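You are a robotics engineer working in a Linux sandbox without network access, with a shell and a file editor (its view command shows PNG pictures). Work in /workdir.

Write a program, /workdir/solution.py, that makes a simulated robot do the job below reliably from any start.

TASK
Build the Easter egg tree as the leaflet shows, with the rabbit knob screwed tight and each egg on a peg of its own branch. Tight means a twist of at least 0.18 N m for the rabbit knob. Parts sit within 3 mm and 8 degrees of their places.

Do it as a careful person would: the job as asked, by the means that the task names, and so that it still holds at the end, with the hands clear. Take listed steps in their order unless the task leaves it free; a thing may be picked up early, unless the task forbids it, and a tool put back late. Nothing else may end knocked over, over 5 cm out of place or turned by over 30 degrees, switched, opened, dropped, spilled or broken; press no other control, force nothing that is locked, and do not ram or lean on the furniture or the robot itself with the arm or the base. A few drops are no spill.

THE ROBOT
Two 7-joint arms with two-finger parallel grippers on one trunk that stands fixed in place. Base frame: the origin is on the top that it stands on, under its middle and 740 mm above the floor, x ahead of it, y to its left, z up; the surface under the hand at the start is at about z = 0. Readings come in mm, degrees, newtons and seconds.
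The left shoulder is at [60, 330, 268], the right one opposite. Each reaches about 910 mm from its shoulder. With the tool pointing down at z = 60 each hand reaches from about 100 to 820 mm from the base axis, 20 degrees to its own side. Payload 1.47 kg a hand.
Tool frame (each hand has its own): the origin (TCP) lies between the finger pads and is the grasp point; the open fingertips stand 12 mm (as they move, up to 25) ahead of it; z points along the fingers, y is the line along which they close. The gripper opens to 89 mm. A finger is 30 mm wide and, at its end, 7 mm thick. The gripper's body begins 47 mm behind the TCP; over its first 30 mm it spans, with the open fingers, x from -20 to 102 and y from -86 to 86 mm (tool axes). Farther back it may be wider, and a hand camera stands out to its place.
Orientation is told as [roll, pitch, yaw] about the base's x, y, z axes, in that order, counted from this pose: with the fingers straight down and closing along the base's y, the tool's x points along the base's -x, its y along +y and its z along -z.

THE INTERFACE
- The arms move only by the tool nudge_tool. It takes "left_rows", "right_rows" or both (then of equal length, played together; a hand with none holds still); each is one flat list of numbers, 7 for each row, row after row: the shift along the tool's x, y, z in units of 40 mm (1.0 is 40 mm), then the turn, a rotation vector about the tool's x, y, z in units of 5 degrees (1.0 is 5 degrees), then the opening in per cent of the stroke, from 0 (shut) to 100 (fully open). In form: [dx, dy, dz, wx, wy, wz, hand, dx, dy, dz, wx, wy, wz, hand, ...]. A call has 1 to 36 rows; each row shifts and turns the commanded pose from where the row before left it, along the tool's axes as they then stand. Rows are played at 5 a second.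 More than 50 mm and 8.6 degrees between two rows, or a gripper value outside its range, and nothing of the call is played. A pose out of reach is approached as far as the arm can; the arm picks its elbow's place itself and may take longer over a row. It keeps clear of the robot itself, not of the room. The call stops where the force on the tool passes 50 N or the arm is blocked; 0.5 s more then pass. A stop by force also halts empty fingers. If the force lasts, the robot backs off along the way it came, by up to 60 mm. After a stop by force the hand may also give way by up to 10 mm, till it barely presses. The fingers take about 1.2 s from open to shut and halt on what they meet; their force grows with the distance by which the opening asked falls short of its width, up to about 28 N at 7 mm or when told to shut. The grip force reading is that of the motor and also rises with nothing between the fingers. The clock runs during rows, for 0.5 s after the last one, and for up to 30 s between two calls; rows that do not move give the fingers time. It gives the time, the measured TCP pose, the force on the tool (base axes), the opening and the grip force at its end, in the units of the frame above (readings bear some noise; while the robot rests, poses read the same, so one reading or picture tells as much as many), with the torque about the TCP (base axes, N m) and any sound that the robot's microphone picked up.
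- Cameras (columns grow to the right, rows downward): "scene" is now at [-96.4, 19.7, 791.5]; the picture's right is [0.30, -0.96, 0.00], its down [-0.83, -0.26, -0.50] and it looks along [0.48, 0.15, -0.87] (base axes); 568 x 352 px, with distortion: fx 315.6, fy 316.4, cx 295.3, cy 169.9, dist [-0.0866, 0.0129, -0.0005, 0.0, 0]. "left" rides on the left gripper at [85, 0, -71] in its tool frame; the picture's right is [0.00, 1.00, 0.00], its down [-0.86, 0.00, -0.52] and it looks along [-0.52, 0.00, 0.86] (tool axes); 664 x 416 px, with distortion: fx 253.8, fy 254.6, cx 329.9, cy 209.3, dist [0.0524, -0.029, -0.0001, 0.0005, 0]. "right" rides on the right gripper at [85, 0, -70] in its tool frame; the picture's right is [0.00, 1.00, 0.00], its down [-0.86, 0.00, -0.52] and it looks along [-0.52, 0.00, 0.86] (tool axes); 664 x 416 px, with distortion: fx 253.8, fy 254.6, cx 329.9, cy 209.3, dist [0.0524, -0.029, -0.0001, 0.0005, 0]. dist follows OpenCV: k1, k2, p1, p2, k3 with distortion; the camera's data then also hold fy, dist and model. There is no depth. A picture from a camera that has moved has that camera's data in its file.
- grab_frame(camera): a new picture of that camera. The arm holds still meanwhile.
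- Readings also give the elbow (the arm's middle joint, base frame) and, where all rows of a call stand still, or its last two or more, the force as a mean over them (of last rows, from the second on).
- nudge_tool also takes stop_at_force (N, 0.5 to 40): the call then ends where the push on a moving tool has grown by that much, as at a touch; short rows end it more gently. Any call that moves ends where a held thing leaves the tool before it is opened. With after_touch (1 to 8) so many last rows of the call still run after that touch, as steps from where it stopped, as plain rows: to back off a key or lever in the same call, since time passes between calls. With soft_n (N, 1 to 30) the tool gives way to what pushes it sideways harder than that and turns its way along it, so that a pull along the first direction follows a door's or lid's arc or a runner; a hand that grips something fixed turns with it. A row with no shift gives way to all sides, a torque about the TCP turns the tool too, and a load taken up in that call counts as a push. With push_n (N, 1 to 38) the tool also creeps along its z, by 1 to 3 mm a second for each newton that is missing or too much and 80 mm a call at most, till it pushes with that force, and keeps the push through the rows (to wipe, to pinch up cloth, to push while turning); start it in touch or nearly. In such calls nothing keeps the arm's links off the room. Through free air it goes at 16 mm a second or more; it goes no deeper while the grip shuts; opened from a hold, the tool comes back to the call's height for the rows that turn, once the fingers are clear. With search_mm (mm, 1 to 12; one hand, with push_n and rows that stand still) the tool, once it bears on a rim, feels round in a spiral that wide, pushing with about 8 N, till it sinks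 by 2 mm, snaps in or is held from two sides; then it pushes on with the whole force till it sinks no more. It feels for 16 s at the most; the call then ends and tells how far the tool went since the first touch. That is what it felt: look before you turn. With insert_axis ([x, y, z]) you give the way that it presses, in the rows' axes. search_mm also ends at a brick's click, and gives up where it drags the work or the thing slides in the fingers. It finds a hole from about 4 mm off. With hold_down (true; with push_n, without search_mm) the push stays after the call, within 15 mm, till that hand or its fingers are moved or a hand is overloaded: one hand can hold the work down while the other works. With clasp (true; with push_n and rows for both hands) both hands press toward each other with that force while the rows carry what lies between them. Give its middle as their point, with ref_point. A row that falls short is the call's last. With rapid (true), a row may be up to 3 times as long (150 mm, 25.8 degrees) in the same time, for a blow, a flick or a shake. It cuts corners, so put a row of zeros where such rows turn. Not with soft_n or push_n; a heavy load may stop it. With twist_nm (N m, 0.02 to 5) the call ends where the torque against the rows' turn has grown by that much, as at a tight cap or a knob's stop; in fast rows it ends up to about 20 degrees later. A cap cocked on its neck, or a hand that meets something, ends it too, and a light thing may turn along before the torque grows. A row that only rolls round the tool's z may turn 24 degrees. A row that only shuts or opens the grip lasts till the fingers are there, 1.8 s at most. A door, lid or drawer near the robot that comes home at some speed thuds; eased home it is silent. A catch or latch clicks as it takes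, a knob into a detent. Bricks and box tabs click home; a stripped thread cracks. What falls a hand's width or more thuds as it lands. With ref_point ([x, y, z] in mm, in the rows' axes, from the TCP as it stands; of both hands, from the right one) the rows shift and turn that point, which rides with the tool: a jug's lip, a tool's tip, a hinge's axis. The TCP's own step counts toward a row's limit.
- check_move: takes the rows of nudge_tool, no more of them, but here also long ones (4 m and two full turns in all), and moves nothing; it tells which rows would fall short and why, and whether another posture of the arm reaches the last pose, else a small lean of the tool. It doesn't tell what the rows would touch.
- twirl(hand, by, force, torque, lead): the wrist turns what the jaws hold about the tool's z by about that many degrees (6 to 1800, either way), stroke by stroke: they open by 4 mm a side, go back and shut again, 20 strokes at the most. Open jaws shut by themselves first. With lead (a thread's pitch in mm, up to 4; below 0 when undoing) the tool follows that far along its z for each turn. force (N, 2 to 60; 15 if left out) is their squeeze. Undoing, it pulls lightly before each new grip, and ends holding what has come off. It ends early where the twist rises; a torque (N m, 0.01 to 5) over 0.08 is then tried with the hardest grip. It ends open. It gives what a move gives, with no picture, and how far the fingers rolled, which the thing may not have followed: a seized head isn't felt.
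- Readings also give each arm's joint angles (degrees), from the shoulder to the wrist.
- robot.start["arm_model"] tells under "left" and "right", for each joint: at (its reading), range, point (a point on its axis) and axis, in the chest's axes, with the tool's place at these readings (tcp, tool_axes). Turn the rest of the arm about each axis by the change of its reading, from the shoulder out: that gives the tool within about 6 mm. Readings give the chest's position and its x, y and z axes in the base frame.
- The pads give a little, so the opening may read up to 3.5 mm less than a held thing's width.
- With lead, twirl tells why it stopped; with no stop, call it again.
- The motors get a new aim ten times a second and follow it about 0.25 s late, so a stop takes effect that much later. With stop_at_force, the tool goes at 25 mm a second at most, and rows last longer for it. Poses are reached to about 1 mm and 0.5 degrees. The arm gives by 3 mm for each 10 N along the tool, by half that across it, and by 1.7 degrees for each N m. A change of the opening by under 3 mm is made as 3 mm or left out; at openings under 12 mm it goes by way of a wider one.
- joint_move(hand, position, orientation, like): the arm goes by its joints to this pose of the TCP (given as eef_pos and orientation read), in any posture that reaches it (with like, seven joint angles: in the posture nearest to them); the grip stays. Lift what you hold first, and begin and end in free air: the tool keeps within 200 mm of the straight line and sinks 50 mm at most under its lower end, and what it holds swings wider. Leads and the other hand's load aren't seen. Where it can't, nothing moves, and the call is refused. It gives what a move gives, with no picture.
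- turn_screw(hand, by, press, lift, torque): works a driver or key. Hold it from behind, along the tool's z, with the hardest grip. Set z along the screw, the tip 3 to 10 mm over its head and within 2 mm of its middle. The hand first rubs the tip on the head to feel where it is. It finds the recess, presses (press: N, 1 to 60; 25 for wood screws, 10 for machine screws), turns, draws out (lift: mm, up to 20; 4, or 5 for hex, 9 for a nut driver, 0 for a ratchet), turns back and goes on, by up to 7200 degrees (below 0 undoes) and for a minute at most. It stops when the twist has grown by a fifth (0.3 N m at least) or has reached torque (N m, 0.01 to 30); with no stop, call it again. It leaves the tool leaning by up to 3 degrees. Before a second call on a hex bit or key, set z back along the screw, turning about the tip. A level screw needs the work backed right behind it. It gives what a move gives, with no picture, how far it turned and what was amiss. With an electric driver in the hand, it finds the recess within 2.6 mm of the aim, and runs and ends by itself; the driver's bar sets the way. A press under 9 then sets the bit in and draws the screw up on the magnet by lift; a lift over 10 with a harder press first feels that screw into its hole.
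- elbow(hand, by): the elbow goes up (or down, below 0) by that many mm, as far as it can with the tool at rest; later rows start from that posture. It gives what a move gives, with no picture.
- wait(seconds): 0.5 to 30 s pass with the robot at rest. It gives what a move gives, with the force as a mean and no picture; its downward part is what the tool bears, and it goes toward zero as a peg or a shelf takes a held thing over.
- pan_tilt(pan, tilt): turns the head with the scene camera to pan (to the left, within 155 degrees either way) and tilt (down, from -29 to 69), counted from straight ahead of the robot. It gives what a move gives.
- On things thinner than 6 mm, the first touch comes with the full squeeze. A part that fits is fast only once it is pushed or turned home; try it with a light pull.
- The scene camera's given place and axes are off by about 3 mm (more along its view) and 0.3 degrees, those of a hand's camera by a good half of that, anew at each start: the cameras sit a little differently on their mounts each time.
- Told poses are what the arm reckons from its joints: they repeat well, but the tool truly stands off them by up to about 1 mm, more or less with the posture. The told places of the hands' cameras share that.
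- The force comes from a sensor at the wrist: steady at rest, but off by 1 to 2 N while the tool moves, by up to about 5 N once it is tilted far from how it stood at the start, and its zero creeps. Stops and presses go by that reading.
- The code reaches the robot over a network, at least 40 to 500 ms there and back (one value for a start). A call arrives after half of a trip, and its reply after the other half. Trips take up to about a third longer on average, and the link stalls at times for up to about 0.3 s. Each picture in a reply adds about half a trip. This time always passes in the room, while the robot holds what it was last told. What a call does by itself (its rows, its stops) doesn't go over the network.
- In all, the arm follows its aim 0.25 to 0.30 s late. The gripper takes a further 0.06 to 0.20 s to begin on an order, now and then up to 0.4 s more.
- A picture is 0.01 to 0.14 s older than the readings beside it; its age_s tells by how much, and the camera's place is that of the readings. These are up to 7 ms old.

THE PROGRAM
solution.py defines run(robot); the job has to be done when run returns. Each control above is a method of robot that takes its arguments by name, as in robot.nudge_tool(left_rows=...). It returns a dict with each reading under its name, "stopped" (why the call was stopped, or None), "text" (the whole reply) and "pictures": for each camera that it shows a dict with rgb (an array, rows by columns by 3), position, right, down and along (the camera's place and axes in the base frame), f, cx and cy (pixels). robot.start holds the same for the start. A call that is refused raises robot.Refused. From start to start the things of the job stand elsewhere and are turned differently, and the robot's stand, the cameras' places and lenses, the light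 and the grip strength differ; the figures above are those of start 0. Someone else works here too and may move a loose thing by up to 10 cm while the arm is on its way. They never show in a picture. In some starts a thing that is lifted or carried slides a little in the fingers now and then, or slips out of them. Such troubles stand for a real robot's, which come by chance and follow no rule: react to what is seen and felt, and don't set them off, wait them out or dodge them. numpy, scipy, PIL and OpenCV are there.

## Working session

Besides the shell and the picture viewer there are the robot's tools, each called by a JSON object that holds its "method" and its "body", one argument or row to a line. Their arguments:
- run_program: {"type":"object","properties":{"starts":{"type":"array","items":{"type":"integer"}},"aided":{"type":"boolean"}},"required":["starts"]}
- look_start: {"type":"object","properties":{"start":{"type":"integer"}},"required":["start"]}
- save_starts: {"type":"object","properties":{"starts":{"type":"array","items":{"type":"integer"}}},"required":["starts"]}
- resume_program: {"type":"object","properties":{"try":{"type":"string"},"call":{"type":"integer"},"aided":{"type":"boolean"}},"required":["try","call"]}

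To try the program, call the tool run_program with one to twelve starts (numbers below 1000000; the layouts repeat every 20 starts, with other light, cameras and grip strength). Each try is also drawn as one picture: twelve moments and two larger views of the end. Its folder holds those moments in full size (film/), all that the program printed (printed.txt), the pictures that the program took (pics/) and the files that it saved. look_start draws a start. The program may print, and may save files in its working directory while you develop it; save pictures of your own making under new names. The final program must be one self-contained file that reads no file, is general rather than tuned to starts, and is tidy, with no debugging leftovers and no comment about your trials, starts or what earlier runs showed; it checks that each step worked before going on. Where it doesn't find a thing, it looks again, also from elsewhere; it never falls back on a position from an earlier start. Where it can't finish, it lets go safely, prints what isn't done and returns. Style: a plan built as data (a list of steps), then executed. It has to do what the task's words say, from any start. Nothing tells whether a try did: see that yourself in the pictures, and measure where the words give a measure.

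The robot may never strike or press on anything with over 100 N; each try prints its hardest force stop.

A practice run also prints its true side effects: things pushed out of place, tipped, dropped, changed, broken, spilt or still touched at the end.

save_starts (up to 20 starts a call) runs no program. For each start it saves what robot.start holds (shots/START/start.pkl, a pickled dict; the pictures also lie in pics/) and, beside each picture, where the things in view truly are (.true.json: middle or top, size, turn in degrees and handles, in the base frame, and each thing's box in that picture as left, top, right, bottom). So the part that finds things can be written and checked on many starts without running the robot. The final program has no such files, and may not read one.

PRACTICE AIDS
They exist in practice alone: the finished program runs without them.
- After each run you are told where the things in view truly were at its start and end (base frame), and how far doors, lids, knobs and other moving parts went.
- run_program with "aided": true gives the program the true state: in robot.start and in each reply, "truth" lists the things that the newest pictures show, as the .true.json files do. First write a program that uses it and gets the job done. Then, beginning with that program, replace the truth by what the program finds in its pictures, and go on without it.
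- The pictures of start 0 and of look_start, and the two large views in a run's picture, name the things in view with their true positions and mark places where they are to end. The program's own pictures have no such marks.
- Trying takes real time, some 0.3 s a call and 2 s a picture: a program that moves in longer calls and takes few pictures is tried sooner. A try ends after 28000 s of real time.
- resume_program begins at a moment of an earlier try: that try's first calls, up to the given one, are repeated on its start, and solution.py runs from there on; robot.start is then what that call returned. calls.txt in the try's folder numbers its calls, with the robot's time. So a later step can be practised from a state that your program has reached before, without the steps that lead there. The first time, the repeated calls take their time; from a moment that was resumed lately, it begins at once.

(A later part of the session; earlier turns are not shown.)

```bash
cd /workdir/dev; cat p6_find.py; cat debug.py; cat /tmp/t.py
```

```text
# ---------------------------------------------------------------- finding things

LEAFLET_WIDTH, LEAFLET_LENGTH, LEAFLET_LEAN = 420.0, 305.0, 30.0
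# The leaflet stands in the middle of the table's far side; these are counted from its foot.
TABLE_LOW, TABLE_HIGH, WALL = np.array([-560.0, -620.0]), np.array([213.0, 620.0]), 228.0
FARTHEST = 1660.0
MAST_BOXES = [box((-52, -52, 0), (52, 52, 110)), box((-120, -28, 110), (30, 28, 390))]

Sighting = namedtuple("Sighting", "thing support colour contrast share")


def find_leaflet(views):
    """The place on the table of the middle of the leaflet's lower edge: a bright sheet on a darker ground."""
    half, slope = LEAFLET_WIDTH / 2, turn((0, LEAFLET_LEAN, 0))
    rim = [((0, y, 6), -Z) for y in np.linspace(-half + 10, half - 10, 16)]
    rim += [((0, side * half, z), side * Y) for side in (-1, 1) for z in np.linspace(15, 130, 8)]
    places = np.array([(x, y, 0.0) for x in range(400, 700, 5) for y in range(-250, 400, 5)])
    score = np.zeros(len(places))
    for view in views:
        inner, outer = (view.project(places[:, None] + np.array([p + step * n for p, n in rim]) @ slope.T)
                        for step in (-5, 8))
        seen = ((inner > 0) & (inner < view.size - 1)).all(-1)
        step = view.sample(view.light, inner) - view.sample(view.light, outer)
        score += ((np.clip(step, -0.2, 0.6) - 0.1) * seen).sum(1)
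    return places[score.argmax()] if score.max() > 6 else None


def table_tone(view):
    grid = np.array([(x, y, 0.0) for x in np.linspace(130, 480, 16) for y in np.linspace(-430, 430, 36)])
    return np.median(view.sample(view.chroma, view.project(grid[view.shows(grid)])), axis=0)


def lying(shape, position, direction):
    """The pose of a round part that lies on its side at a position on the ground, its top toward a heading."""
    middle = np.add(position, (0, 0, shape.width / 2))
    return spun(direction, middle) @ pose(axes=turn((0, 90, 0))) @ pose((0, 0, -shape.middle))


def foot_guess(view, mask):
    """The pose at which the foot's plate takes in the most white within a mask, and leaves the least round it."""
    grid = np.stack(np.meshgrid(np.arange(0, 800, 4), np.arange(-700, 700, 4), PLATE_TOP - 5), -1)[:, :, 0]
    white = view.sample(view.tone("white") * mask, view.project(grid))
    offsets = np.stack(np.meshgrid(np.arange(-140, 141, 4), np.arange(-140, 141, 4), 0), -1)[:, :, 0]
    gaps = box_gaps(offsets, [(spun(degrees), SHAPES["foot"].boxes[0][1]) for degrees in range(0, 180, 4)])
    scores = np.array([cv2.filter2D(white, -1, (gap < 0) - 2.0 * ((gap > 8) & (gap < 28))) for gap in gaps])
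    k, row, column = np.unravel_index(scores.argmax(), scores.shape)
    return spun(4 * k, grid[row, column] * (1, 1, 0))


def guesses(view, shape, pixels, ground):
    """Poses of the shape that a patch of its colour may stand for, the likeliest first."""
    spots = view.on_level(pixels, ground + shape.middle)[:, :2]
    centre, sides, direction = cv2.minAreaRect(spots.astype(np.float32))
    if shape.family == "branch":
        length, width = 2 * shape.boxes[0][1][:2]
        fits = -25 < max(sides) - length < 30 and min(sides) > 0.6 * width
        return [spun(direction + 90 * (sides[1] > sides[0]), (*centre, ground))] if fits else []
    if max(sides) > 150 or min(sides) < 0.45 * shape.width:
        return []
    centre = np.r_[view.on_level(pixels.mean(0, keepdims=True), ground + shape.middle)[0, :2], ground]
    axis = heading(np.linalg.eigh(np.cov(spots.T))[1][:, 1])
    on_side = [lying(shape, centre, axis + k) for k in (0, 180, 90, 270)]
    return [*on_side, pose(centre)] if shape.family == "knob" else [pose(centre), *on_side]


def measure(thing, view, other_boxes, reach=10.0):
    """Fits a thing that rests on level ground to one view."""
    shape = thing.shape
    spin = 0 if thing.upright and shape.spins is ALL_ROUND else 8 if thing.upright else 25
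    sigma = np.array([reach, reach, 0, 0, 0, spin], float)
    found = fit(view, thing.pose, shape, sigma, other_boxes, reach)
    seen = Thing(thing.kind, found.pose, float(np.sum((view.eye - thing.middle) ** 2) / view.eye[2]))
    return Sighting(seen, found.support, *colour_match(view, found.pose, shape, other_boxes))


def whole_branch(view, branch, other_boxes):
    """Whether the view shows both ends of the branch, and the hole half way between them."""
    half = BRANCH_LENGTHS[branch.kind] / 2
    beyond = apply(branch.pose, [(x, 0, BRANCH_THICKNESS) for x in (-half - 9, half + 9)])
    hole, *wood = view.sample(view.light, view.project(apply(branch.pose, [(x, 0, BRANCH_THICKNESS) for x in (0, -15, 15)])))
    ends = view.shows(beyond, other_boxes) & (view.sample(view.tone("green"), view.project(beyond)) < 0.5)
    return ends.all() and hole < min(wood) - 0.12


def covers(view, boxes, pixels):
    """Which of the pixels lie on the boxes as the view shows them."""
    if not boxes or not pixels.size:
        return np.zeros(len(pixels), bool)
    margin = 2 + 1 / view.pixels_per_mm(boxes[0][0][:3, 3])
    return crosses(view.eye + 2000 * view.rays(pixels), view.eye, [(middle, half + margin) for middle, half in boxes])


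def patches(view, pixels, boxes=(), bridge=1):
    """The patches that some pixels make beside the boxes, the largest first; gaps of `bridge` pixels are closed."""
    pixels = pixels[~covers(view, boxes, pixels)]
    mask = np.zeros(view.light.shape, np.uint8)
    mask[pixels[:, 1], pixels[:, 0]] = 1
    for operation, size in ((cv2.MORPH_OPEN, 3), (cv2.MORPH_CLOSE, bridge)):
        mask = cv2.morphologyEx(mask, operation, np.ones((size, size), np.uint8))
    _, labels, stats, _ = cv2.connectedComponentsWithStats(mask, connectivity=4)
    large = [label for label, area in enumerate(stats[:, cv2.CC_STAT_AREA]) if label and area >= 25]
    return sorted((np.argwhere(labels == label)[:, ::-1] for label in large), key=len, reverse=True)


def convincing(seen, support=0.45):
    return seen.support > support and seen.contrast > 0.45


def identify(view, tone, pixels, ground, other_boxes, expected):
    """The part that explains a patch of colour best, if any does and enough of it shows.

    Agreeing with an earlier view counts in favour; an egg or bead that has fallen over needs stronger signs.
    """
    trials = []
    for region in (pixels, *(pixels[covers(view, old.boxes, pixels)] for old in expected)):
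        trials = trials or [Thing(kind, T) for kind, shape in SHAPES.items() if shape.tone == tone and kind != "foot"
                            for T in guesses(view, shape, region, ground)]
    best, best_score = None, 0.0
    for trial in (*expected, *trials):
        seen, family = measure(trial, view, other_boxes), trial.shape.family
        familiar = any(alike(old, seen.thing) for old in expected)
        fallen = family != "knob" and not trial.upright
        if not convincing(seen, 0.65 if fallen and not familiar else 0.45):
            continue
        score = (seen.support + seen.contrast + 2 * covers(view, seen.thing.boxes, pixels[::4]).mean() + 0.3 * familiar
                 - fallen * (0.1 + seen.thing.distance / 1000) - 0.1 * (family == "knob" and trial.upright))
        if score > best_score:
            best, best_score = seen, score
        if score > 3.6 and family != "knob":
            break
    if best and tone == "green":
        return best if best.share >= 0.8 and whole_branch(view, best.thing, other_boxes) else None
    return best if best and best.share >= 0.6 else None


class Table:
    """What is known of the table: the leaflet, the foot, the parts built onto it and the loose parts.

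    `ghosts` are parts that seemed to be there from afar, but were not on a closer look.
    """

    def __init__(self, leaflet):
        self.leaflet = leaflet
        half = LEAFLET_WIDTH / 2 + 4
        self.fixtures = [*moved_boxes(pose(leaflet, turn((0, LEAFLET_LEAN, 0))),
                                      [box((-3, -half, -60), (140, half, LEAFLET_LENGTH + 4))]),
                         box((leaflet[0] + WALL, -2000, -100), (leaflet[0] + WALL + 500, 2000, 1500))]
        self.foot, self.built, self.loose, self.ghosts = None, {}, [], []

    @property
    def tree(self):
        return [self.foot, *self.built.values()] if self.foot else []

    def things(self, but=None):
        return [thing for thing in (*self.tree, *self.loose) if thing is not but]

    def boxes(self, but=None):
        return [self.fixtures[0], *(b for thing in self.things(but) for b in thing.boxes)]

    def tree_boxes(self, tone):
        """The boxes of the post, and of what else on the tree has that colour."""
        post = self.foot.boxes[1:] if self.foot else []
        return [*(b for thing in self.tree if thing.shape.tone == tone for b in thing.boxes), *post]

    def inset(self, points):
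        """How far inside the table's edges the points lie."""
        offset = np.asarray(points)[..., :2] - self.leaflet[:2]
        return np.minimum(offset - TABLE_LOW, TABLE_HIGH - offset).min(-1)

    def ground(self, point):
        """The height of what a part at this point would rest on: the foot's plate or the table."""
        return PLATE_TOP if self.foot and box_gaps(point * (1, 1, 0) + Z, self.foot.boxes[:1])[0] < 0 else 0.0

    def move_tree(self, foot):
        """Takes a new measurement of the foot, and the parts built onto it along with it."""
        found = foot.pose if angle(foot.pose[:3, 0], self.foot.pose[:3, 0]) < 90 else foot.pose @ spun(180)
        for thing in self.built.values():
            thing.pose = found @ inverse(self.foot.pose) @ thing.pose
        self.foot.pose, self.foot.distance = found, foot.distance

    def carrier(self, place):
        return next(thing for thing in self.built.values() if thing.kind == place.on)

    def target(self, place):
        if place.on:
            return self.carrier(place).pose @ pose((place.end * peg_reach(place.on), 0, place.height))
        return self.foot.pose @ spun(place.turn, (0, 0, place.height))

    def add(self, place):
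        self.built[place] = Thing(place.kind, self.target(place))

    def forget(self, thing):
        self.loose = [other for other in self.loose if other is not thing]
        self.ghosts.append(thing)

    def impossible(self, thing):
        """Whether a part would have to be inside the foot, or lie inside a standing part."""
        solid = self.tree[:1] if thing.upright else [other for other in self.things(but=thing) if other.upright]
        return any(overlap(thing, other) for other in solid)

    def neighbours(self, things):
        """The loose parts that lie close to these, the closest first."""
        others = [other for other in self.loose if other not in things]
        gaps = [min(gap_between(other, thing) for thing in things) for other in others]
        return [others[k] for k in np.argsort(gaps) if gaps[k] < 60]

    def open_ground(self, view):
        """The mask of the pixels that look onto the table's top with no fixture or arm before it."""
        grid = np.dstack(np.meshgrid(*(np.arange(1.5, length, 4) for length in view.size)))
        spots = view.on_level(grid.reshape(-1, 2), 18)
        free = (self.inset(spots) > 5) & view.shows(spots, self.fixtures[:1], margin=2)
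        return cv2.resize(free.reshape(grid.shape[:2]).astype(np.uint8), view.size, interpolation=cv2.INTER_NEAREST)

    def observe_foot(self, view, ground):
        """Brings the foot up to date from a view; the parts built onto it hide some of it."""
        shape = SHAPES["foot"]
        if self.foot:
            riding = [b for thing in self.built.values() for b in moved_boxes(inverse(self.foot.pose), thing.boxes)]
            shape = shape._replace(boxes=shape.boxes + riding)
            seen = measure(Thing("foot", self.foot.pose, shape=shape), view, self.fixtures[:1])
            if convincing(seen) and seen.share > 0.8 and seen.thing.distance < self.foot.distance:
                self.move_tree(seen.thing)
            if convincing(seen) or seen.share < 0.4:
                return
        seen = measure(Thing("foot", foot_guess(view, ground), shape=shape), view, self.fixtures[:1])
        if convincing(seen) and seen.share > 0.8:
            self.foot = self.foot or seen.thing
            self.move_tree(seen.thing)

    def sightings(self, view, ground, near, radius):
        """The loose parts that a view shows on the open ground, within a radius of a point."""
        found = []
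        for tone in (*EGG_COLOURS, "green", "white", "wood"):
            pixels, bridge = np.argwhere(ground & (view.tone(tone) > 0.5))[:, ::-1], 7 if tone in EGG_COLOURS else 1
            queue = patches(view, pixels, self.tree_boxes(tone), bridge)
            for patch in queue:
                sample = patch[::1 + len(patch) // 600].astype(float)
                middle = view.on_level(sample, 18).mean(0)
                if len(patch) < 200 * view.pixels_per_mm(middle) ** 2 or np.linalg.norm((middle - near)[:2]) > radius:
                    continue
                screens = [self.fixtures[0], *(b for thing in (*self.tree, *found) for b in thing.boxes)]
                expected = [thing for thing in self.loose
                            if thing.shape.tone == tone and covers(view, thing.boxes, sample).mean() > 0.15]
                seen = identify(view, tone, sample, self.ground(view.on_level(sample, PLATE_TOP + 12).mean(0)), screens, expected)
                if seen and seen.thing.distance < FARTHEST:
                    found.append(seen.thing)
                    queue += patches(view, patch, seen.thing.boxes, bridge)
        return [thing for thing in found
                if not any(alike(ghost, thing) and thing.distance > ghost.distance - 50 for ghost in self.ghosts)]

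    def observe(self, view, near=np.zeros(3), radius=2000.0):
        """Brings the loose parts up to date from a view, and returns those that it shows."""
        shown, ground = [], self.open_ground(view)
        self.observe_foot(view, ground)
        for thing in self.sightings(view, ground, near, radius):
            same = [old for old in self.loose if old.shape.tone == thing.shape.tone and overlap(old, thing)]
            self.ghosts += [old for old in same if old.distance > thing.distance + 100 and not alike(old, thing)]
            if same and thing.distance > same[0].distance + 100 and alike(same[0], thing):
                thing = same[0]
            self.loose = [old for old in self.loose if old not in same] + [thing]
            shown.append(thing)
        self.loose = [thing for thing in self.loose if not self.impossible(thing)]
        for thing in [t for t in self.loose if t not in shown and np.linalg.norm((t.middle - near)[:2]) < radius]:
            seen = measure(thing, view, self.boxes(but=thing))
            if seen.share > 0.4 and convincing(seen, 0.5):
                if seen.thing.distance < thing.distance + 100:
                    thing.pose, thing.distance = seen.thing.pose, seen.thing.distance
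                shown.append(thing)
            elif seen.share > 0.5 and seen.contrast < 0.25:
                self.loose.remove(thing)
        return shown


def gap_between(a, b):
    return (cdist(a.balls[:, :3], b.balls[:, :3]) - a.balls[:, 3:] - b.balls[:, 3]).min()


def overlap(a, b):
    """Whether two measurements put their parts in the same space."""
    return gap_between(a, b) < -7


def alike(a, b):
    """Whether two measurements agree, as well as they can from where they were taken."""
    return (a.kind == b.kind and angle(a.pose[:3, 2], b.pose[:3, 2]) < 20
            and np.linalg.norm((a.middle - b.middle)[:2]) < 2 + 0.015 * max(a.distance, b.distance))




# ================= DEBUG LAYER (development only)
import time, pickle
from PIL import Image
np.set_printoptions(suppress=True, precision=2, linewidth=200)
DBG = {"n": 0, "last": None, "truth": [], "t": 0, "fit": None}
def _show(T): return np.r_[T[:3, 3], Rotation.from_matrix(T[:3, :3]).as_euler("xyz", degrees=True)]
class _Spy:
    def __init__(s, robot): s._r = robot; s.start = robot.start; s.Refused = robot.Refused
    def __getattr__(s, name):
        def f(**kw):
            DBG["n"] += 1
            try: r = getattr(s._r, name)(**kw)
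            except s._r.Refused as e:
                print("  #%d %s REFUSED %s" % (DBG["n"], name, e)); raise
            DBG["t"] = r.get("t", DBG["t"])
            if name == "grab_frame": DBG["pic"] = DBG["n"]; DBG["truth"] = r.get("truth") or []; print("  #%d picture %s" % (DBG["n"], kw["camera"])); return r
            if name == "check_move": print("  #%d check" % DBG["n"], r["text"][:200]); return r
            side = kw.get("hand") or ("left" if "left_rows" in kw else "right")
            n = len(kw.get(side + "_rows", [])) // 7
            extra = [l for l in r["text"].split("\n") if not l.startswith(("left_", "right_", "chest", "head", "t:", "left joints allow", "right joints allow")) and l.strip()]
            extra = " | ".join(extra).replace("the force on the tool changed by as much as was asked; the commanded pose now lies on the row's line, as far along as the tool got", "TOUCH")
            print("  #%d t=%.0f %s %s n=%d %s p=%s o=%s F=%s M=%s w=%s q=%s %s" % (DBG["n"], r["t"], name[:5], side[0], n, {k: v for k, v in kw.items() if k not in ("hand", "position", "orientation", "like") and "rows" not in k} or "",
                  r[side + "_eef_pos"], r[side + "_orientation"], r[side + "_force"], r[side + "_moment"], r[side + "_gripper_width"], [round(x) for x in r[side + "_joint angles"]], extra[:400]))
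            if extra and "TOUCH" not in extra: print("* #%d %s" % (DBG["n"], extra[:260]))
            return r
        return f
def _wrap(cls, name, before=None, after=None):
    f = getattr(cls, name)
    def g(*a, **k):
        if before: before(*a, **k)
        r = f(*a, **k)
        if after: after(r, *a, **k)
        return r
    setattr(cls, name, g)
def _overlay(view, items, tag):
    S = 2
    im = cv2.resize((255 * (view.rgb / 255) ** .8).astype(np.uint8), None, fx=S, fy=S, interpolation=cv2.INTER_CUBIC)
    for T, shape, boxes in items:
        for p in shape.pieces:
            if not p.sharp: continue
            pts, n, sh = visible_outline(view, T, p, [*boxes, *([] if shape.spins is ALL_ROUND else [(m, h - .8) for m, h in moved_boxes(T, shape.boxes)])])
            for (u, v) in view.project(pts): cv2.circle(im, (int(((u + .5) * S - .5) * 16), int(((v + .5) * S - .5) * 16)), 10, (255, 0, 0), -1, cv2.LINE_AA, 4)
    Image.fromarray(im).rotate(180 if view.focal[0] < 290 else 0).save("d%03d_%s.jpg" % (DBG.get("pic", 0), tag), quality=85)
def _near(kind, p):
    c = [t for t in DBG["truth"] if kind.split()[0] + " " in t["name"] + " " and kind.split()[-1] in t["name"]]
    return min(c, key=lambda t: np.linalg.norm(t["centre"] - p)) if c else None
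def _fitnote(): return "none" if DBG["fit"] is None else "s=%.2f n=%d k=%d" % (DBG["fit"].support, DBG["fit"].count, DBG["k"])
_best_fit = best_fit
def best_fit(fits, *a):
    DBG["k"] = 0
    def counted():
        for f in fits: DBG["k"] += 1; yield f
    DBG["fit"] = _best_fit(counted(), *a); return DBG["fit"]
def _before_load(b, hand, view): DBG["load0"] = hand.load.pose.copy()
def _after_load(r, b, hand, view):
    tool = hand.tool; T = tool @ hand.load.pose
    c = apply(T, (0, 0, hand.load.shape.height / 2)); t = _near(hand.load.kind, c)
    d = np.r_[hand.load.pose[:3, 3] - DBG["load0"][:3, 3], turn_between(DBG["load0"], hand.load.pose)]
    print(" L #%d load" % DBG["n"], _fitnote(), "moved", d.round(1), "err", None if t is None else ((c - t["centre"]) @ spun(facing_of(tool))[:3, :3]).round(1), None if t is None else "tilt %s vs %.1f" % (t["tilt"], angle(T[:3, 2], Z)))
    _overlay(view, [(T, hand.load.shape, b.table.boxes())], "load")
def _after_refine(r, b, thing, view, *a, **k):
    t = _near(thing.kind, thing.middle)
    print(" R #%d" % DBG["n"], thing.kind, _fitnote(), *([] if r is None else ["moved", (r[:2, 3] - thing.pose[:2, 3]).round(1), round(wrapped(heading(r[:3, 0]) - heading(thing.pose[:3, 0])), 1)]),
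          *([] if r is None or t is None else ["err", (r[:2, 3] - t["centre"][:2]).round(1), round((heading(r[:3, 0]) - t["yaw"] + 90) % 180 - 90, 1)]))
    _overlay(view, [(DBG["fit"].pose if DBG["fit"] else thing.pose, thing.shape, b.table.boxes(but=thing) + [x for h in b.hands if h.load for x in moved_boxes(h.tool, h.load.boxes)])], thing.kind.split()[0])
def _after_in_place(r, b, place, view):
    print(" C #%d" % DBG["n"], place.kind, _fitnote(), "colour %.2f contrast %.2f share %.2f dz %.1f" % (r.colour, r.contrast, r.share, r.thing.pose[2, 3] - b.table.target(place)[2, 3]))
    if view.focal[0] < 290: _overlay(view, [(r.thing.pose, r.thing.shape, b.table.boxes(but=b.table.built.get(place)))], "in")
def _after_observe(r, tb, view, *a):
    print("   seen", "; ".join("%s %.1f %.1f%s" % (t.kind, *t.middle[:2], "" if t.upright else " lying") for t in r))
def _before_approach(b, m):
    print(" PICK #%d t=%.0f" % (DBG["n"], DBG["t"]), m.thing.kind, m.thing.middle.round(), f"{m.hand.side} c={m.cost:.1f} off={m.grasp[0,3]:.0f} lean={lean_of(m.grasp):.0f} roll={m.hand.chain.polar(m.pick)[3]:.0f}>{m.hand.chain.polar(m.place)[3]:.0f} J3={m.posture[2]:.0f} aside={m.aside} to", m.place[:3, 3].round())
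def _dumps(tb): return dict(foot=tb.foot and (tb.foot.pose.copy(), tb.foot.distance), built=[(tuple(p), t.pose.copy()) for p, t in tb.built.items()], loose=[(t.kind, t.pose.copy(), t.distance) for t in tb.loose], ghosts=[(t.kind, t.pose.copy(), t.distance) for t in tb.ghosts])
def _after_look(v, b, hand=None):
    if b.table: pickle.dump(dict(camera=v.camera, tool=hand.tool if hand else None, screens=v.screens, tone=v.table_tone, side=hand.side if hand else "scene", load=(hand.load.kind, hand.load.pose) if hand and hand.load else None,
                     leaflet=b.table.leaflet, things=[(t.kind, t.pose, t in b.table.loose) for t in b.table.things()], table=_dumps(b.table), truth=DBG["truth"]), open("v%03d.pkl" % DBG["pic"], "wb"))
def _after_line_up(r, *a): DBG["seat"] = r
def _after_slide(r, b, h, *a):
    R = spun(facing_of(h.tool))[:3, :3]; print(" D #%d" % DBG["n"], "home" if r[0] < SEATED else "CATCH", ((h.tool - DBG["seat"])[:3, 3] @ R).round(1), (r[1] @ R).round(1)[:2] if DBG["touch"] else "free")
def _after_feel(r, h, *a): DBG["touch"] = r
def _after_play(r, h, *a, **k): print("      lag", h.tool[:3, 3] - h.aim[:3, 3], turn_between(h.aim, h.tool))
_wrap(Workplace, "measure_load", _before_load, _after_load)
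_wrap(Workplace, "refined", None, _after_refine)
_wrap(Builder, "in_place", None, _after_in_place)
_wrap(Builder, "slide_down", None, _after_slide)
_wrap(Builder, "line_up", None, _after_line_up)
_wrap(Hand, "feel", None, _after_feel)
_wrap(Table, "observe", None, _after_observe)
_wrap(Workplace, "approach", _before_approach)
_wrap(Hand, "play", None, _after_play)
_wrap(Workplace, "look", None, _after_look)
class _P(pickle.Pickler):
    def persistent_id(s, o): return "robot" if isinstance(o, _Spy) else None
def _saver(name):
    def save(b, *a):
        with open("state%03d.pkl" % DBG["n"], "wb") as f: _P(f).dump((b, name))
        print(" STATE", DBG["n"], name)
    return save
for _name in ("site_foot", "make_room", "thread", "peg", "screw_on", "inspect", "recover"): _wrap(Builder, _name, _saver(_name))
def _resume(robot, folder, n):
    class U(pickle.Unpickler):
        def persistent_load(s, k): return robot
        def find_class(s, m, name): return globals()[name] if name in ("Builder", "Hand", "Chain", "Table", "Planner", "Thing", "Shape", "Piece", "View", "Move", "Step", "Place", "Grasp", "Obstacles") else super().find_class(m, name)
    b, name = U(open(f"/workdir/runs/{folder}/state{n:03d}.pkl", "rb")).load(); DBG["n"] = n
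    for t in [*b.table.things(), *(h.load for h in b.hands if h.load)]: t.shape = SHAPES[t.kind]
    b.plan = PLAN; b.__dict__.setdefault("wound", 0)
    for h in b.hands:
        if "correction" in h.__dict__: h.mount = h.mount @ h.__dict__.pop("correction")
    if name == "recover": b.recover(next(s for s in b.plan if s not in b.done))
    return b
_run = run
def run(robot):
    import contextlib, io, sys, types
    sys.modules.setdefault(__name__, types.ModuleType(__name__)).__dict__.update(globals())
    t0 = time.process_time()
    with open("log.txt", "w", buffering=1) as f:
        try:
            with contextlib.redirect_stdout(f): _run(_Spy(robot))
        finally:
            lines = open("log.txt").read().split("\n")
            print("\n".join(l[:200] for l in lines if l and not l.startswith((" ", "Done", "* "))))
            print(sum(l.startswith("Done") for l in lines), "steps done; t=%.0f cpu=%.0f" % (DBG["t"], time.process_time() - t0))
from lib import *
import pickle
np.set_printoptions(suppress=True,precision=1,linewidth=200)
Catch = namedtuple("Catch", "offset depth push")
def likeliest_offset(catches):
    spots = np.array(list(itertools.product(np.linspace(-4, 4, 33), np.linspace(-4, 4, 33), [0])))
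    offsets, depths, pushes = map(np.array, zip(*catches))
    ways = spots[:, None] - offsets
    fars = np.linalg.norm(ways, axis=-1)
    misses = depths - np.maximum(5 - fars, 0)
    misses -= misses.sum(1, keepdims=True) / (len(catches) + 0.5)
    odds = 4 * (unit(ways) * np.tanh(pushes)).sum(-1) - 4 * np.exp(-2 * fars ** 2) - 2 * np.log1p(2*misses ** 2)
    return spots[np.argmax(odds.sum(1) - np.linalg.norm(spots, axis=1))]
if __name__=='__main__':
  S=pickle.load(open('catch.pkl','rb'))
  v=np.array
  S.append(('38','egg',0,11,[(v(a),v(b)) for a,b in [((-.1,.2,11.4),(0,0)),((-2.8,0,11.5),(.1,0)),((1,-.8,9.8),(-.2,-.3)),((.2,-1.6,8.6),(.2,-.5)),((0,2.4,11.6),(-.1,0)),((-2.4,0,11.6),(-.1,.3)),((2.2,.3,11.7),(-.1,-.2)),((.3,-2.7,0),(0,0))]]))
  for r,kind,off,mouth,seq in S:
    C=[Catch(p*(1,1,0),mouth-p[2],np.r_[f,0]) for p,f in seq[:-1] if mouth-p[2]<7]
    if C: print(r,kind[:8],*[f'{c.offset[:2]}{c.depth:.1f}{c.push[:2]}=>{likeliest_offset(C[:k+1])[:2]} ' for k,c in enumerate(C)],'home',seq[-1][0][:2])
  rng=np.random.default_rng(0)
  for sd in (.8,1.6):
    N=[]
    for i in range(400):
        c=np.r_[rng.normal(0,sd,2),0];dz=rng.normal(0,.7);C=[];a=np.zeros(3)
        while len(C)<12:
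            p=a+np.r_[rng.normal(0,.45,2),0];d=np.linalg.norm(p-c)
            if d<rng.uniform(.5,1.1): break
            f=unit(c-p)*rng.exponential(.6)*(d<3.5)+np.r_[rng.normal(0,.18,2),0]
            C.append(Catch(p,max(5-d*1.15,0)+dz+rng.normal(0,.5),f));a=likeliest_offset(C)
        N.append(len(C))
    print(sd,np.bincount(N))
```

```bash
cd /workdir/dev; cat t_catch.py; cat lg.sh; ls ../runs | tail; ls ../runs/026* | head -20; python3 - <<'E'
import re,glob,collections
import numpy as np
H=collections.defaultdict(list)
for f in sorted(glob.glob('/workdir/runs/02[36]*/log.txt')):
    kind=None
    for l in open(f):
        if l.startswith(' PICK'):
            kind=re.search(r't=\d+ ([a-z ]+) \[',l).group(1); off=re.search(r'off=(-?\d+)',l).group(1)
        if l.startswith(' D ') and 'home' in l:
            v=np.array(re.search(r'\[([^\]]*)\]',l).group(1).split(),float)
            H[kind.split()[-1]].append(round(v[2],1))
for k,v in H.items(): print(k,sorted(v))
E
```

```text
import re,glob,sys,numpy as np,pickle
np.set_printoptions(suppress=True,precision=1,linewidth=200)
v=lambda s:np.array(s.split(),float)
MOUTH={'longest branch':157,'long branch':109,'short branch':61,'shortest branch':13}
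S=[]
for f in sorted(f for p in sys.argv[1].split(',') for f in glob.glob(f'/workdir/runs/{p}*/log.txt')):
    seq=[]
    for l in open(f):
        m=re.match(r' PICK #\d+ t=\d+ (.*?) \[.* off=(\S+) .* to \[(.*)\]',l)
        if m:
            kind=m[1];off=float(m[2]);z=v(m[3])[2];seq=[]
            mouth=MOUTH.get(kind) or (11 if kind!='bead' else 197-min((54,102,150),key=lambda h:abs(h+31-z)))
        m=re.match(r' D #(\d+) (home|CATCH) \[(.*?)\] (free|\[(.*?)\])',l)
        if m:
            seq.append((v(m[3]),v(m[5]) if m[5] else np.zeros(2)))
            if m[2]=='home': S.append((f.split('/')[-2][-2:],kind,off,mouth,seq));seq=[]
pickle.dump(S,open('catch.pkl','wb'))
from collections import Counter
for fam in ('branch','bead','knob','egg'):
    X=[s for s in S if s[1].endswith(fam)];c=np.array([s[4][-1][0] for s in X])
    print(fam,sorted(Counter(len(s[4])-1 for s in X).items()),'home at',c.mean(0),c.std(0))
    for r,kind,off,mouth,seq in X:
        if len(seq)>1: print('  ',r,kind[:8],off,' | '.join('%s d=%.1f h=%.1f f=%s'%(p[:2],np.linalg.norm(p[:2]-seq[-1][0][:2]),p[2]-mouth,f) for p,f in seq[:-1]),'->',seq[-1][0])
grep -v "^  \|STATE" /workdir/runs/$1*/log.txt | cut -c1-${2:-230}
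023_start30
026_start32
026_start33
026_start34
026_start35
026_start36
026_start37
026_start38
026_start39
026_start42
../runs/026_start32:
calls.txt
d015_load.jpg
d030_foot.jpg
d030_load.jpg
d037_in.jpg
d042_in.jpg
d055_foot.jpg
d055_load.jpg
d062_in.jpg
d072_foot.jpg
d072_load.jpg
d079_in.jpg
d089_foot.jpg
d089_load.jpg
d099_in.jpg
d110_foot.jpg
d110_load.jpg
d116_in.jpg
d127_foot.jpg
branch [np.float64(-0.5), np.float64(-0.4), np.float64(-0.3), np.float64(-0.3), np.float64(-0.2), np.float64(-0.2), np.float64(-0.1), np.float64(-0.1), np.float64(-0.1), np.float64(-0.1), np.float64(-0.0), np.float64(0.0), np.float64(0.1), np.float64(0.1), np.float64(0.1), np.float64(0.1), np.float64(0.1), np.float64(0.1), np.float64(0.1), np.float64(0.2), np.float64(0.2), np.float64(0.2), np.float64(0.3), np.float64(0.3), np.float64(0.4), np.float64(0.5), np.float64(0.5), np.float64(0.6), np.float64(0.6), np.float64(0.7), np.float64(0.7), np.float64(0.8), np.float64(1.1), np.float64(1.2), np.float64(1.2), np.float64(1.4)]
bead [np.float64(-0.5), np.float64(-0.4), np.float64(-0.1), np.float64(-0.1), np.float64(0.1), np.float64(0.1), np.float64(0.1), np.float64(0.3), np.float64(0.3), np.float64(0.3), np.float64(0.4), np.float64(0.4), np.float64(0.5), np.float64(0.5), np.float64(0.6), np.float64(0.6), np.float64(0.6), np.float64(0.7), np.float64(0.7), np.float64(0.7), np.float64(0.7), np.float64(0.8), np.float64(0.8), np.float64(0.9), np.float64(1.0), np.float64(1.0), np.float64(1.0)]
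knob [np.float64(5.0), np.float64(5.2), np.float64(5.4), np.float64(5.4), np.float64(5.5), np.float64(5.7), np.float64(5.7), np.float64(5.8), np.float64(5.9)]
egg [np.float64(-0.8), np.float64(-0.6), np.float64(-0.5), np.float64(-0.5), np.float64(-0.4), np.float64(-0.4), np.float64(-0.3), np.float64(-0.3), np.float64(-0.3), np.float64(-0.2), np.float64(-0.2), np.float64(-0.2), np.float64(-0.2), np.float64(-0.1), np.float64(-0.1), np.float64(-0.1), np.float64(-0.1), np.float64(-0.1), np.float64(-0.1), np.float64(0.0), np.float64(-0.0), np.float64(-0.0), np.float64(0.0), np.float64(0.1), np.float64(0.1), np.float64(0.1), np.float64(0.1), np.float64(0.1), np.float64(0.2), np.float64(0.2), np.float64(0.2), np.float64(0.2), np.float64(0.3), np.float64(0.3), np.float64(0.3), np.float64(0.3), np.float64(0.3), np.float64(0.3), np.float64(0.4), np.float64(0.4), np.float64(0.4), np.float64(0.4), np.float64(0.4), np.float64(0.5), np.float64(0.5), np.float64(0.5), np.float64(0.5), np.float64(0.5), np.float64(0.5), np.float64(0.5), np.float64(0.6), np.float64(0.6), np.float64(0.6), np.float64(0.7), np.float64(0.7), np.float64(0.7), np.float64(0.8), np.float64(0.9), np.float64(0.9), np.float64(1.1), np.float64(1.6), np.float64(1.6), np.float64(1.8), np.float64(1.8), np.float64(1.8), np.float64(1.9), np.float64(1.9), np.float64(2.1), np.float64(5.5), np.float64(6.9), np.float64(6.9), np.float64(6.9)]
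```

```bash
cd /workdir/dev; cat p3_view.py
```

```text
# ---------------------------------------------------------------- pictures

# Colours as (log red/green, log blue/green), counted from the table's colour.
TONES = {"table": (0.0, 0.0), "white": (-0.165, 0.09), "wood": (0.0, -0.16), "green": (-0.37, -0.17),
         "pink": (0.27, 0.29), "blue": (-0.56, 0.39), "yellow": (-0.05, -0.78), "purple": (0.06, 0.59)}
# White takes on the table's brown in the shade. A colour's depth is counted from white.
SHADED_WHITE = (-0.10, -0.02)
DEPTHS = {"white": (0.1, 1.0), "table": (0.8, 1.3), "wood": (0.75, 1.7)}


class View:
    """A picture with its camera's pose, and the boxes that may hide things in it."""

    def __init__(self, picture):
        self.camera = pose(picture["position"], nearest_rotation([picture[k] for k in ("right", "down", "along")]).T)
        self.focal = np.array([picture["f"], picture.get("fy", picture["f"])], float)
        self.centre = np.array([picture["cx"], picture["cy"]], float) - 0.5
        self.lens = np.array(picture.get("dist", np.zeros(5)), float)
        self.rgb = np.asarray(picture["rgb"], np.float32)
        self.smooth = cv2.GaussianBlur(self.rgb, (0, 0), 0.6)
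        logs = np.log(cv2.GaussianBlur(self.rgb, (0, 0), 0.9) + 4)
        self.chroma = logs[..., [0, 2]] - logs[..., [1]]
        self.light = logs[..., 1]
        self.size = np.array(self.rgb.shape[1::-1])
        self.table_tone, self.screens, self.maps = None, [], {}

    @property
    def eye(self):
        return self.camera[:3, 3]

    def seen_from(self, frame):
        """The same view, with all poses counted from that frame."""
        other = copy.copy(self)
        other.camera = inverse(frame) @ self.camera
        other.screens = moved_boxes(inverse(frame), self.screens)
        return other

    def local(self, points):
        return (np.asarray(points, float) - self.eye) @ self.camera[:3, :3]

    def pixels_per_mm(self, point):
        return self.focal[0] / np.linalg.norm(point - self.eye)

    def project(self, points):
        c = self.local(points)
        x, y = np.moveaxis(c[..., :2] / np.maximum(c[..., 2:], 1e-3), -1, 0)
        k1, k2, p1, p2, k3 = self.lens
        r2 = np.minimum(x * x + y * y, 3.0)
        gain = 1 + r2 * (k1 + r2 * (k2 + r2 * k3))
        bent = np.stack([x * gain + 2 * p1 * x * y + p2 * (r2 + 2 * x * x),
                         y * gain + p1 * (r2 + 2 * y * y) + 2 * p2 * x * y], -1)
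        return bent * self.focal + self.centre

    def rays(self, pixels):
        plain = ((np.asarray(pixels, float) - self.centre) / self.focal).reshape(-1, 1, 2)
        straight = cv2.undistortPoints(plain, np.eye(3), self.lens).reshape(-1, 2)
        return unit(np.c_[straight, np.ones(len(straight))] @ self.camera[:3, :3].T)

    def on_level(self, pixels, height):
        """Where the rays through these pixels meet a level plane."""
        rays = self.rays(pixels)
        return self.eye + rays * (height - self.eye[2]) / np.minimum(rays[:, 2:], -1e-3)

    def shows(self, points, boxes=(), margin=3):
        """Which of the points lie in the picture with no box before them."""
        pixels = self.project(points)
        clear = ((pixels >= margin) & (pixels <= self.size - 1 - margin)).all(1) & (self.local(points)[:, 2] > 15)
        boxes = [*self.screens, *boxes]
        if boxes and clear.any():
            clear[clear] = ~crosses(points[clear], self.eye, boxes)
        return clear

    def tone(self, name):
        """How surely each pixel has that colour, from 0 to 1."""
        if not self.maps:
            self.maps.update(classify(self.chroma - self.table_tone, self.light))
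        return self.maps[name]

    def sample(self, image, pixels, mode=cv2.INTER_LINEAR):
        pixels = pixels.astype(np.float32)
        grid = pixels if pixels.ndim == 3 else pixels[None]
        values = cv2.remap(image, grid[..., 0], grid[..., 1], mode, borderMode=cv2.BORDER_REPLICATE)
        return values if pixels.ndim == 3 else values[0]


def local_cast(chroma, light):
    """How far shade or sheen shifts the table's colour round each pixel."""
    browner = -unit(np.array(TONES["white"]))
    along, across = chroma @ browner, chroma @ (browner[::-1] * (1, -1))
    table = (along > -0.08) & (along < 0.13) & (np.abs(across) < 0.07) & (light > 3.2)
    stack = np.dstack([chroma * table[..., None], table]).astype(np.float32)
    stack = cv2.GaussianBlur(stack, (0, 0), 12) + 0.2 * cv2.blur(stack, (121, 121))
    return stack[..., :2] / (stack[..., 2:] + 0.03)


def classify(chroma, light):
    """Soft maps of the colours. Each colour may be paler or deeper than its entry in TONES."""
    white = np.array(TONES["white"], np.float32)
    offset = (chroma - local_cast(chroma, light) - white).astype(np.float32)
    misses = {}
    for name, tone in TONES.items():
        axis = np.array(SHADED_WHITE if name == "white" else tone, np.float32) - white
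        share = np.clip(offset @ axis / (axis @ axis), *DEPTHS.get(name, (0.65, 1.8)))
        misses[name] = np.linalg.norm(offset - share[..., None] * axis, axis=-1)
    least = np.min(list(misses.values()), axis=0)
    odds = {name: np.exp((least - miss) / 0.012) for name, miss in misses.items()}
    scale = np.clip((light - 2.9) / 0.4, 0, 1) / sum(odds.values())
    return {name: (value * scale).astype(np.float32) for name, value in odds.items()}


def crosses(points, eye, boxes):
    """Whether the line from each point to the eye runs through any of the boxes."""
    frames = np.array([middle for middle, _ in boxes])
    halves = np.array([half for _, half in boxes])[:, None]
    start = (points - frames[:, None, :3, 3]) @ frames[:, :3, :3]
    way = (eye - frames[:, None, :3, 3]) @ frames[:, :3, :3] - start
    way = np.where(np.abs(way) < 1e-6, 1e-6, way)
    a, b = (-halves - start) / way, (halves - start) / way
    enter = np.maximum(np.minimum(a, b).max(-1), 0)
    leave = np.minimum(np.maximum(a, b).min(-1), 1)
    return ((leave - enter) * np.linalg.norm(way, axis=-1) > 0.5).any(0)


# ---------------------------------------------------------------- fitting a shape to its edges

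Match = namedtuple("Match", "points pixels normals weights reach")
# `support` is the share of the `count` visible outline points that lie on an edge.
Fit = namedtuple("Fit", "pose support count")


def outline(view, points):
    """Points some three pixels apart on the outline of a convex piece, with its outward normals."""
    local = view.local(points)
    ahead = local[:, 2] > 15
    if ahead.sum() < 3:
        return np.zeros((0, 3)), np.zeros((0, 2))
    points, local = points[ahead], local[ahead]
    hull = cv2.convexHull((1000 * local[:, :2] / local[:, 2:]).astype(np.float32), returnPoints=False).ravel()
    hull = np.r_[hull, hull[0]]
    run = np.r_[0, np.cumsum(np.linalg.norm(np.diff(unit(local[hull]), axis=0), axis=1))]
    marks = np.arange(0.5, max(8, run[-1] * view.focal[0] / 3), 1.0)
    marks *= run[-1] / (marks[-1] + 0.5)
    side = np.clip(np.searchsorted(run, marks) - 1, 0, len(hull) - 2)
    a, b = points[hull[side]], points[hull[side + 1]]
    on_line = a + (b - a) * ((marks - run[side]) / np.maximum(run[side + 1] - run[side], 1e-9))[:, None]
    along = unit(view.project(on_line + 0.01 * (b - a)) - view.project(on_line))
    return on_line, np.c_[along[:, 1], -along[:, 0]]


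def colour_edges(view, pixels, normals, image, reach, inward):
    """Along each normal, the place where the colour ends."""
    steps = np.arange(-min(reach, inward), reach + 0.1, 0.5)
    profile = view.sample(image, pixels[:, None] + steps[:, None] * normals[:, None]) - 0.5
    total = np.cumsum(profile, axis=1)
    best = total.argmax(1)
    inside = total.max(1) - np.minimum(total.min(1, where=np.arange(len(steps)) <= best[:, None], initial=0), 0)
    outside = total.max(1) - total[:, -1]
    return steps[best] + 0.25, np.clip(np.maximum(np.minimum(inside, 2 * outside + 0.3), 0.3 * outside / len(steps)), 0, 1)


def sharp_edges(view, pixels, normals, reach, stripe=0.0):
    """Along each normal, the nearest strong change of colour, or the middle of a light stripe of that width."""
    span = max(1, round(2 * stripe))
    steps = np.arange(-reach - (span + 1) / 2, reach + (span + 1) / 2 + 0.1, 0.5)
    line = pixels[:, None] + steps[:, None] * normals[:, None]
    across = (normals[:, ::-1] * (1, -1))[:, None]
    profile = sum(view.sample(view.smooth, line + k * across, cv2.INTER_CUBIC) for k in (-1, 0, 1)) / 3
    if stripe:
        pale = gaussian_filter1d(profile.min(-1), span / 4, axis=1)
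        slope = pale[:, span:-span] - (pale[:, 2 * span:] + pale[:, :-2 * span]) / 2
    else:
        slope = np.linalg.norm(profile[:, 2:] - profile[:, :-2], axis=-1)
    before, here, after = slope[:, :-2], slope[:, 1:-1], slope[:, 2:]
    places = steps[span + 1:-span - 1]
    merit = np.where((here >= before) & (here > after), here, 0) * np.exp(-0.5 * (places / reach) ** 2)
    pick = np.arange(len(pixels)), merit.argmax(1)
    fine = 0.25 * (before[pick] - after[pick]) / np.minimum(before[pick] - 2 * here[pick] + after[pick], -1e-6)
    return places[pick[1]] + np.clip(fine, -0.25, 0.25), np.clip((merit[pick] - 3) / 12, 0, 1)


def visible_outline(view, T, piece, boxes):
    """The visible points of a piece's outline, their normals, and their share of the whole outline."""
    points, normals = outline(view, apply(T, piece.points))
    own, eye = apply(inverse(T), points), apply(inverse(T), view.eye)
    counts = (unit(own * (1, 1, 0)) * unit(eye - own)).sum(1) > 0.3 if piece.painted else own[:, 2] > piece.above
    shown = view.shows(points, boxes)
    keep = counts & shown
    return points[keep], normals[keep], shown.mean() if keep.any() else 0.0


def match_piece(view, T, piece, boxes, reach, by_colour):
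    """The edges within `reach` mm of a piece's outline."""
    points, normals, share = visible_outline(view, T, piece, boxes)
    if not share:
        return None
    pixels, scale = view.project(points), view.pixels_per_mm(points.mean(0))
    if piece.painted and scale < 1:
        return None
    reach = float(np.clip(round(2 * reach * scale) / 2, 1.5, 25))
    if by_colour:
        offsets, weights = colour_edges(view, pixels, normals, view.tone(piece.tone), reach, max(2, piece.depth * scale))
    else:
        offsets, weights = sharp_edges(view, pixels, normals, reach, 1.8 * scale * piece.painted)
    return Match(apply(inverse(T), points), pixels + offsets[:, None] * normals, normals, weights, reach)


def settle(view, T, start, matches, sigma, pivot):
    """Moves pose T onto the matched edges; sigma is how far it may stray from start (3 shifts, 3 turns)."""
    own, pixels, normals, weights = (np.concatenate([m[k] for m in matches]) for k in range(4))
    scale = np.concatenate([np.full(len(m.weights), max(0.35, m.reach / 4)) for m in matches])
    for _ in range(4):
        middle, points = apply(T, pivot), apply(T, own)
        local = view.local(points)
        pull = normals * view.focal / local[:, 2:]
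        pull = np.c_[pull, -(pull * local[:, :2]).sum(1) / local[:, 2]] @ view.camera[:3, :3].T
        rows = np.c_[pull, np.radians(np.cross(points - middle, pull))] * sigma
        misses = ((pixels - view.project(points)) * normals).sum(1)
        trust = weights / (1 + (misses / scale) ** 2) / (2 * scale) ** 2
        strayed = np.r_[middle - apply(start, pivot), turn_between(start, T)] / np.maximum(sigma, 1e-3)
        step = sigma * np.linalg.solve(rows.T @ (rows * trust[:, None]) + np.eye(6),
                                       rows.T @ (trust * misses) - strayed * (sigma > 0))
        T = pose(middle + step[:3], turn(step[3:])) @ pose(-middle) @ T
    return Fit(T, float(np.mean((weights > 0.15) & (np.abs(misses) < 0.9))), len(misses))


def fit(view, T, shape, sigma, other_boxes=(), reach=2.5):
    """The pose within about `reach` mm of T at which the shape's outlines lie on the edges in the view."""
    result = Fit(T, 0.0, 0)
    stages = [(r, True) for r in (20, 10, 4) if r <= reach] + [(2.5, False), (1.2, False), (0.6, False)]
    own_boxes = [] if shape.spins is ALL_ROUND else [(middle, half - 0.8) for middle, half in shape.boxes]
    for stage, by_colour in stages:
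        boxes = [*other_boxes, *moved_boxes(result.pose, own_boxes)]
        matches = [match_piece(view, result.pose, piece, boxes, stage, by_colour)
                   for piece in shape.pieces if (piece.tone if by_colour else piece.sharp)]
        matches = [m for m in matches if m is not None]
        if matches:
            result = settle(view, result.pose, T, matches, np.asarray(sigma, float), (0, 0, shape.middle))
    return result


def best_fit(fits, least=0.55):
    """The best of some fits, which are made one by one, the likeliest first; None if none is good."""
    best = None
    for found in fits:
        if found.count >= 25 and found.support > (best.support + 0.03 if best else least):
            best = found
            if best.support > 0.77:
                break
    return best


def colour_match(view, T, shape, other_boxes=()):
    """How much of the shape's colour lies just inside its outline, how much more than outside, and the share in view."""
    points, normals, share = visible_outline(view, T, shape.pieces[0], other_boxes)
    if not share:
        return 0.0, 0.0, 0.0
    pixels, step = view.project(points), normals * (1.2 + 2.5 * view.pixels_per_mm(points.mean(0)))
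    inside, outside = (float(view.sample(view.tone(shape.tone), pixels + k * step).mean()) for k in (-1, 1))
    return inside, inside - outside, share
```

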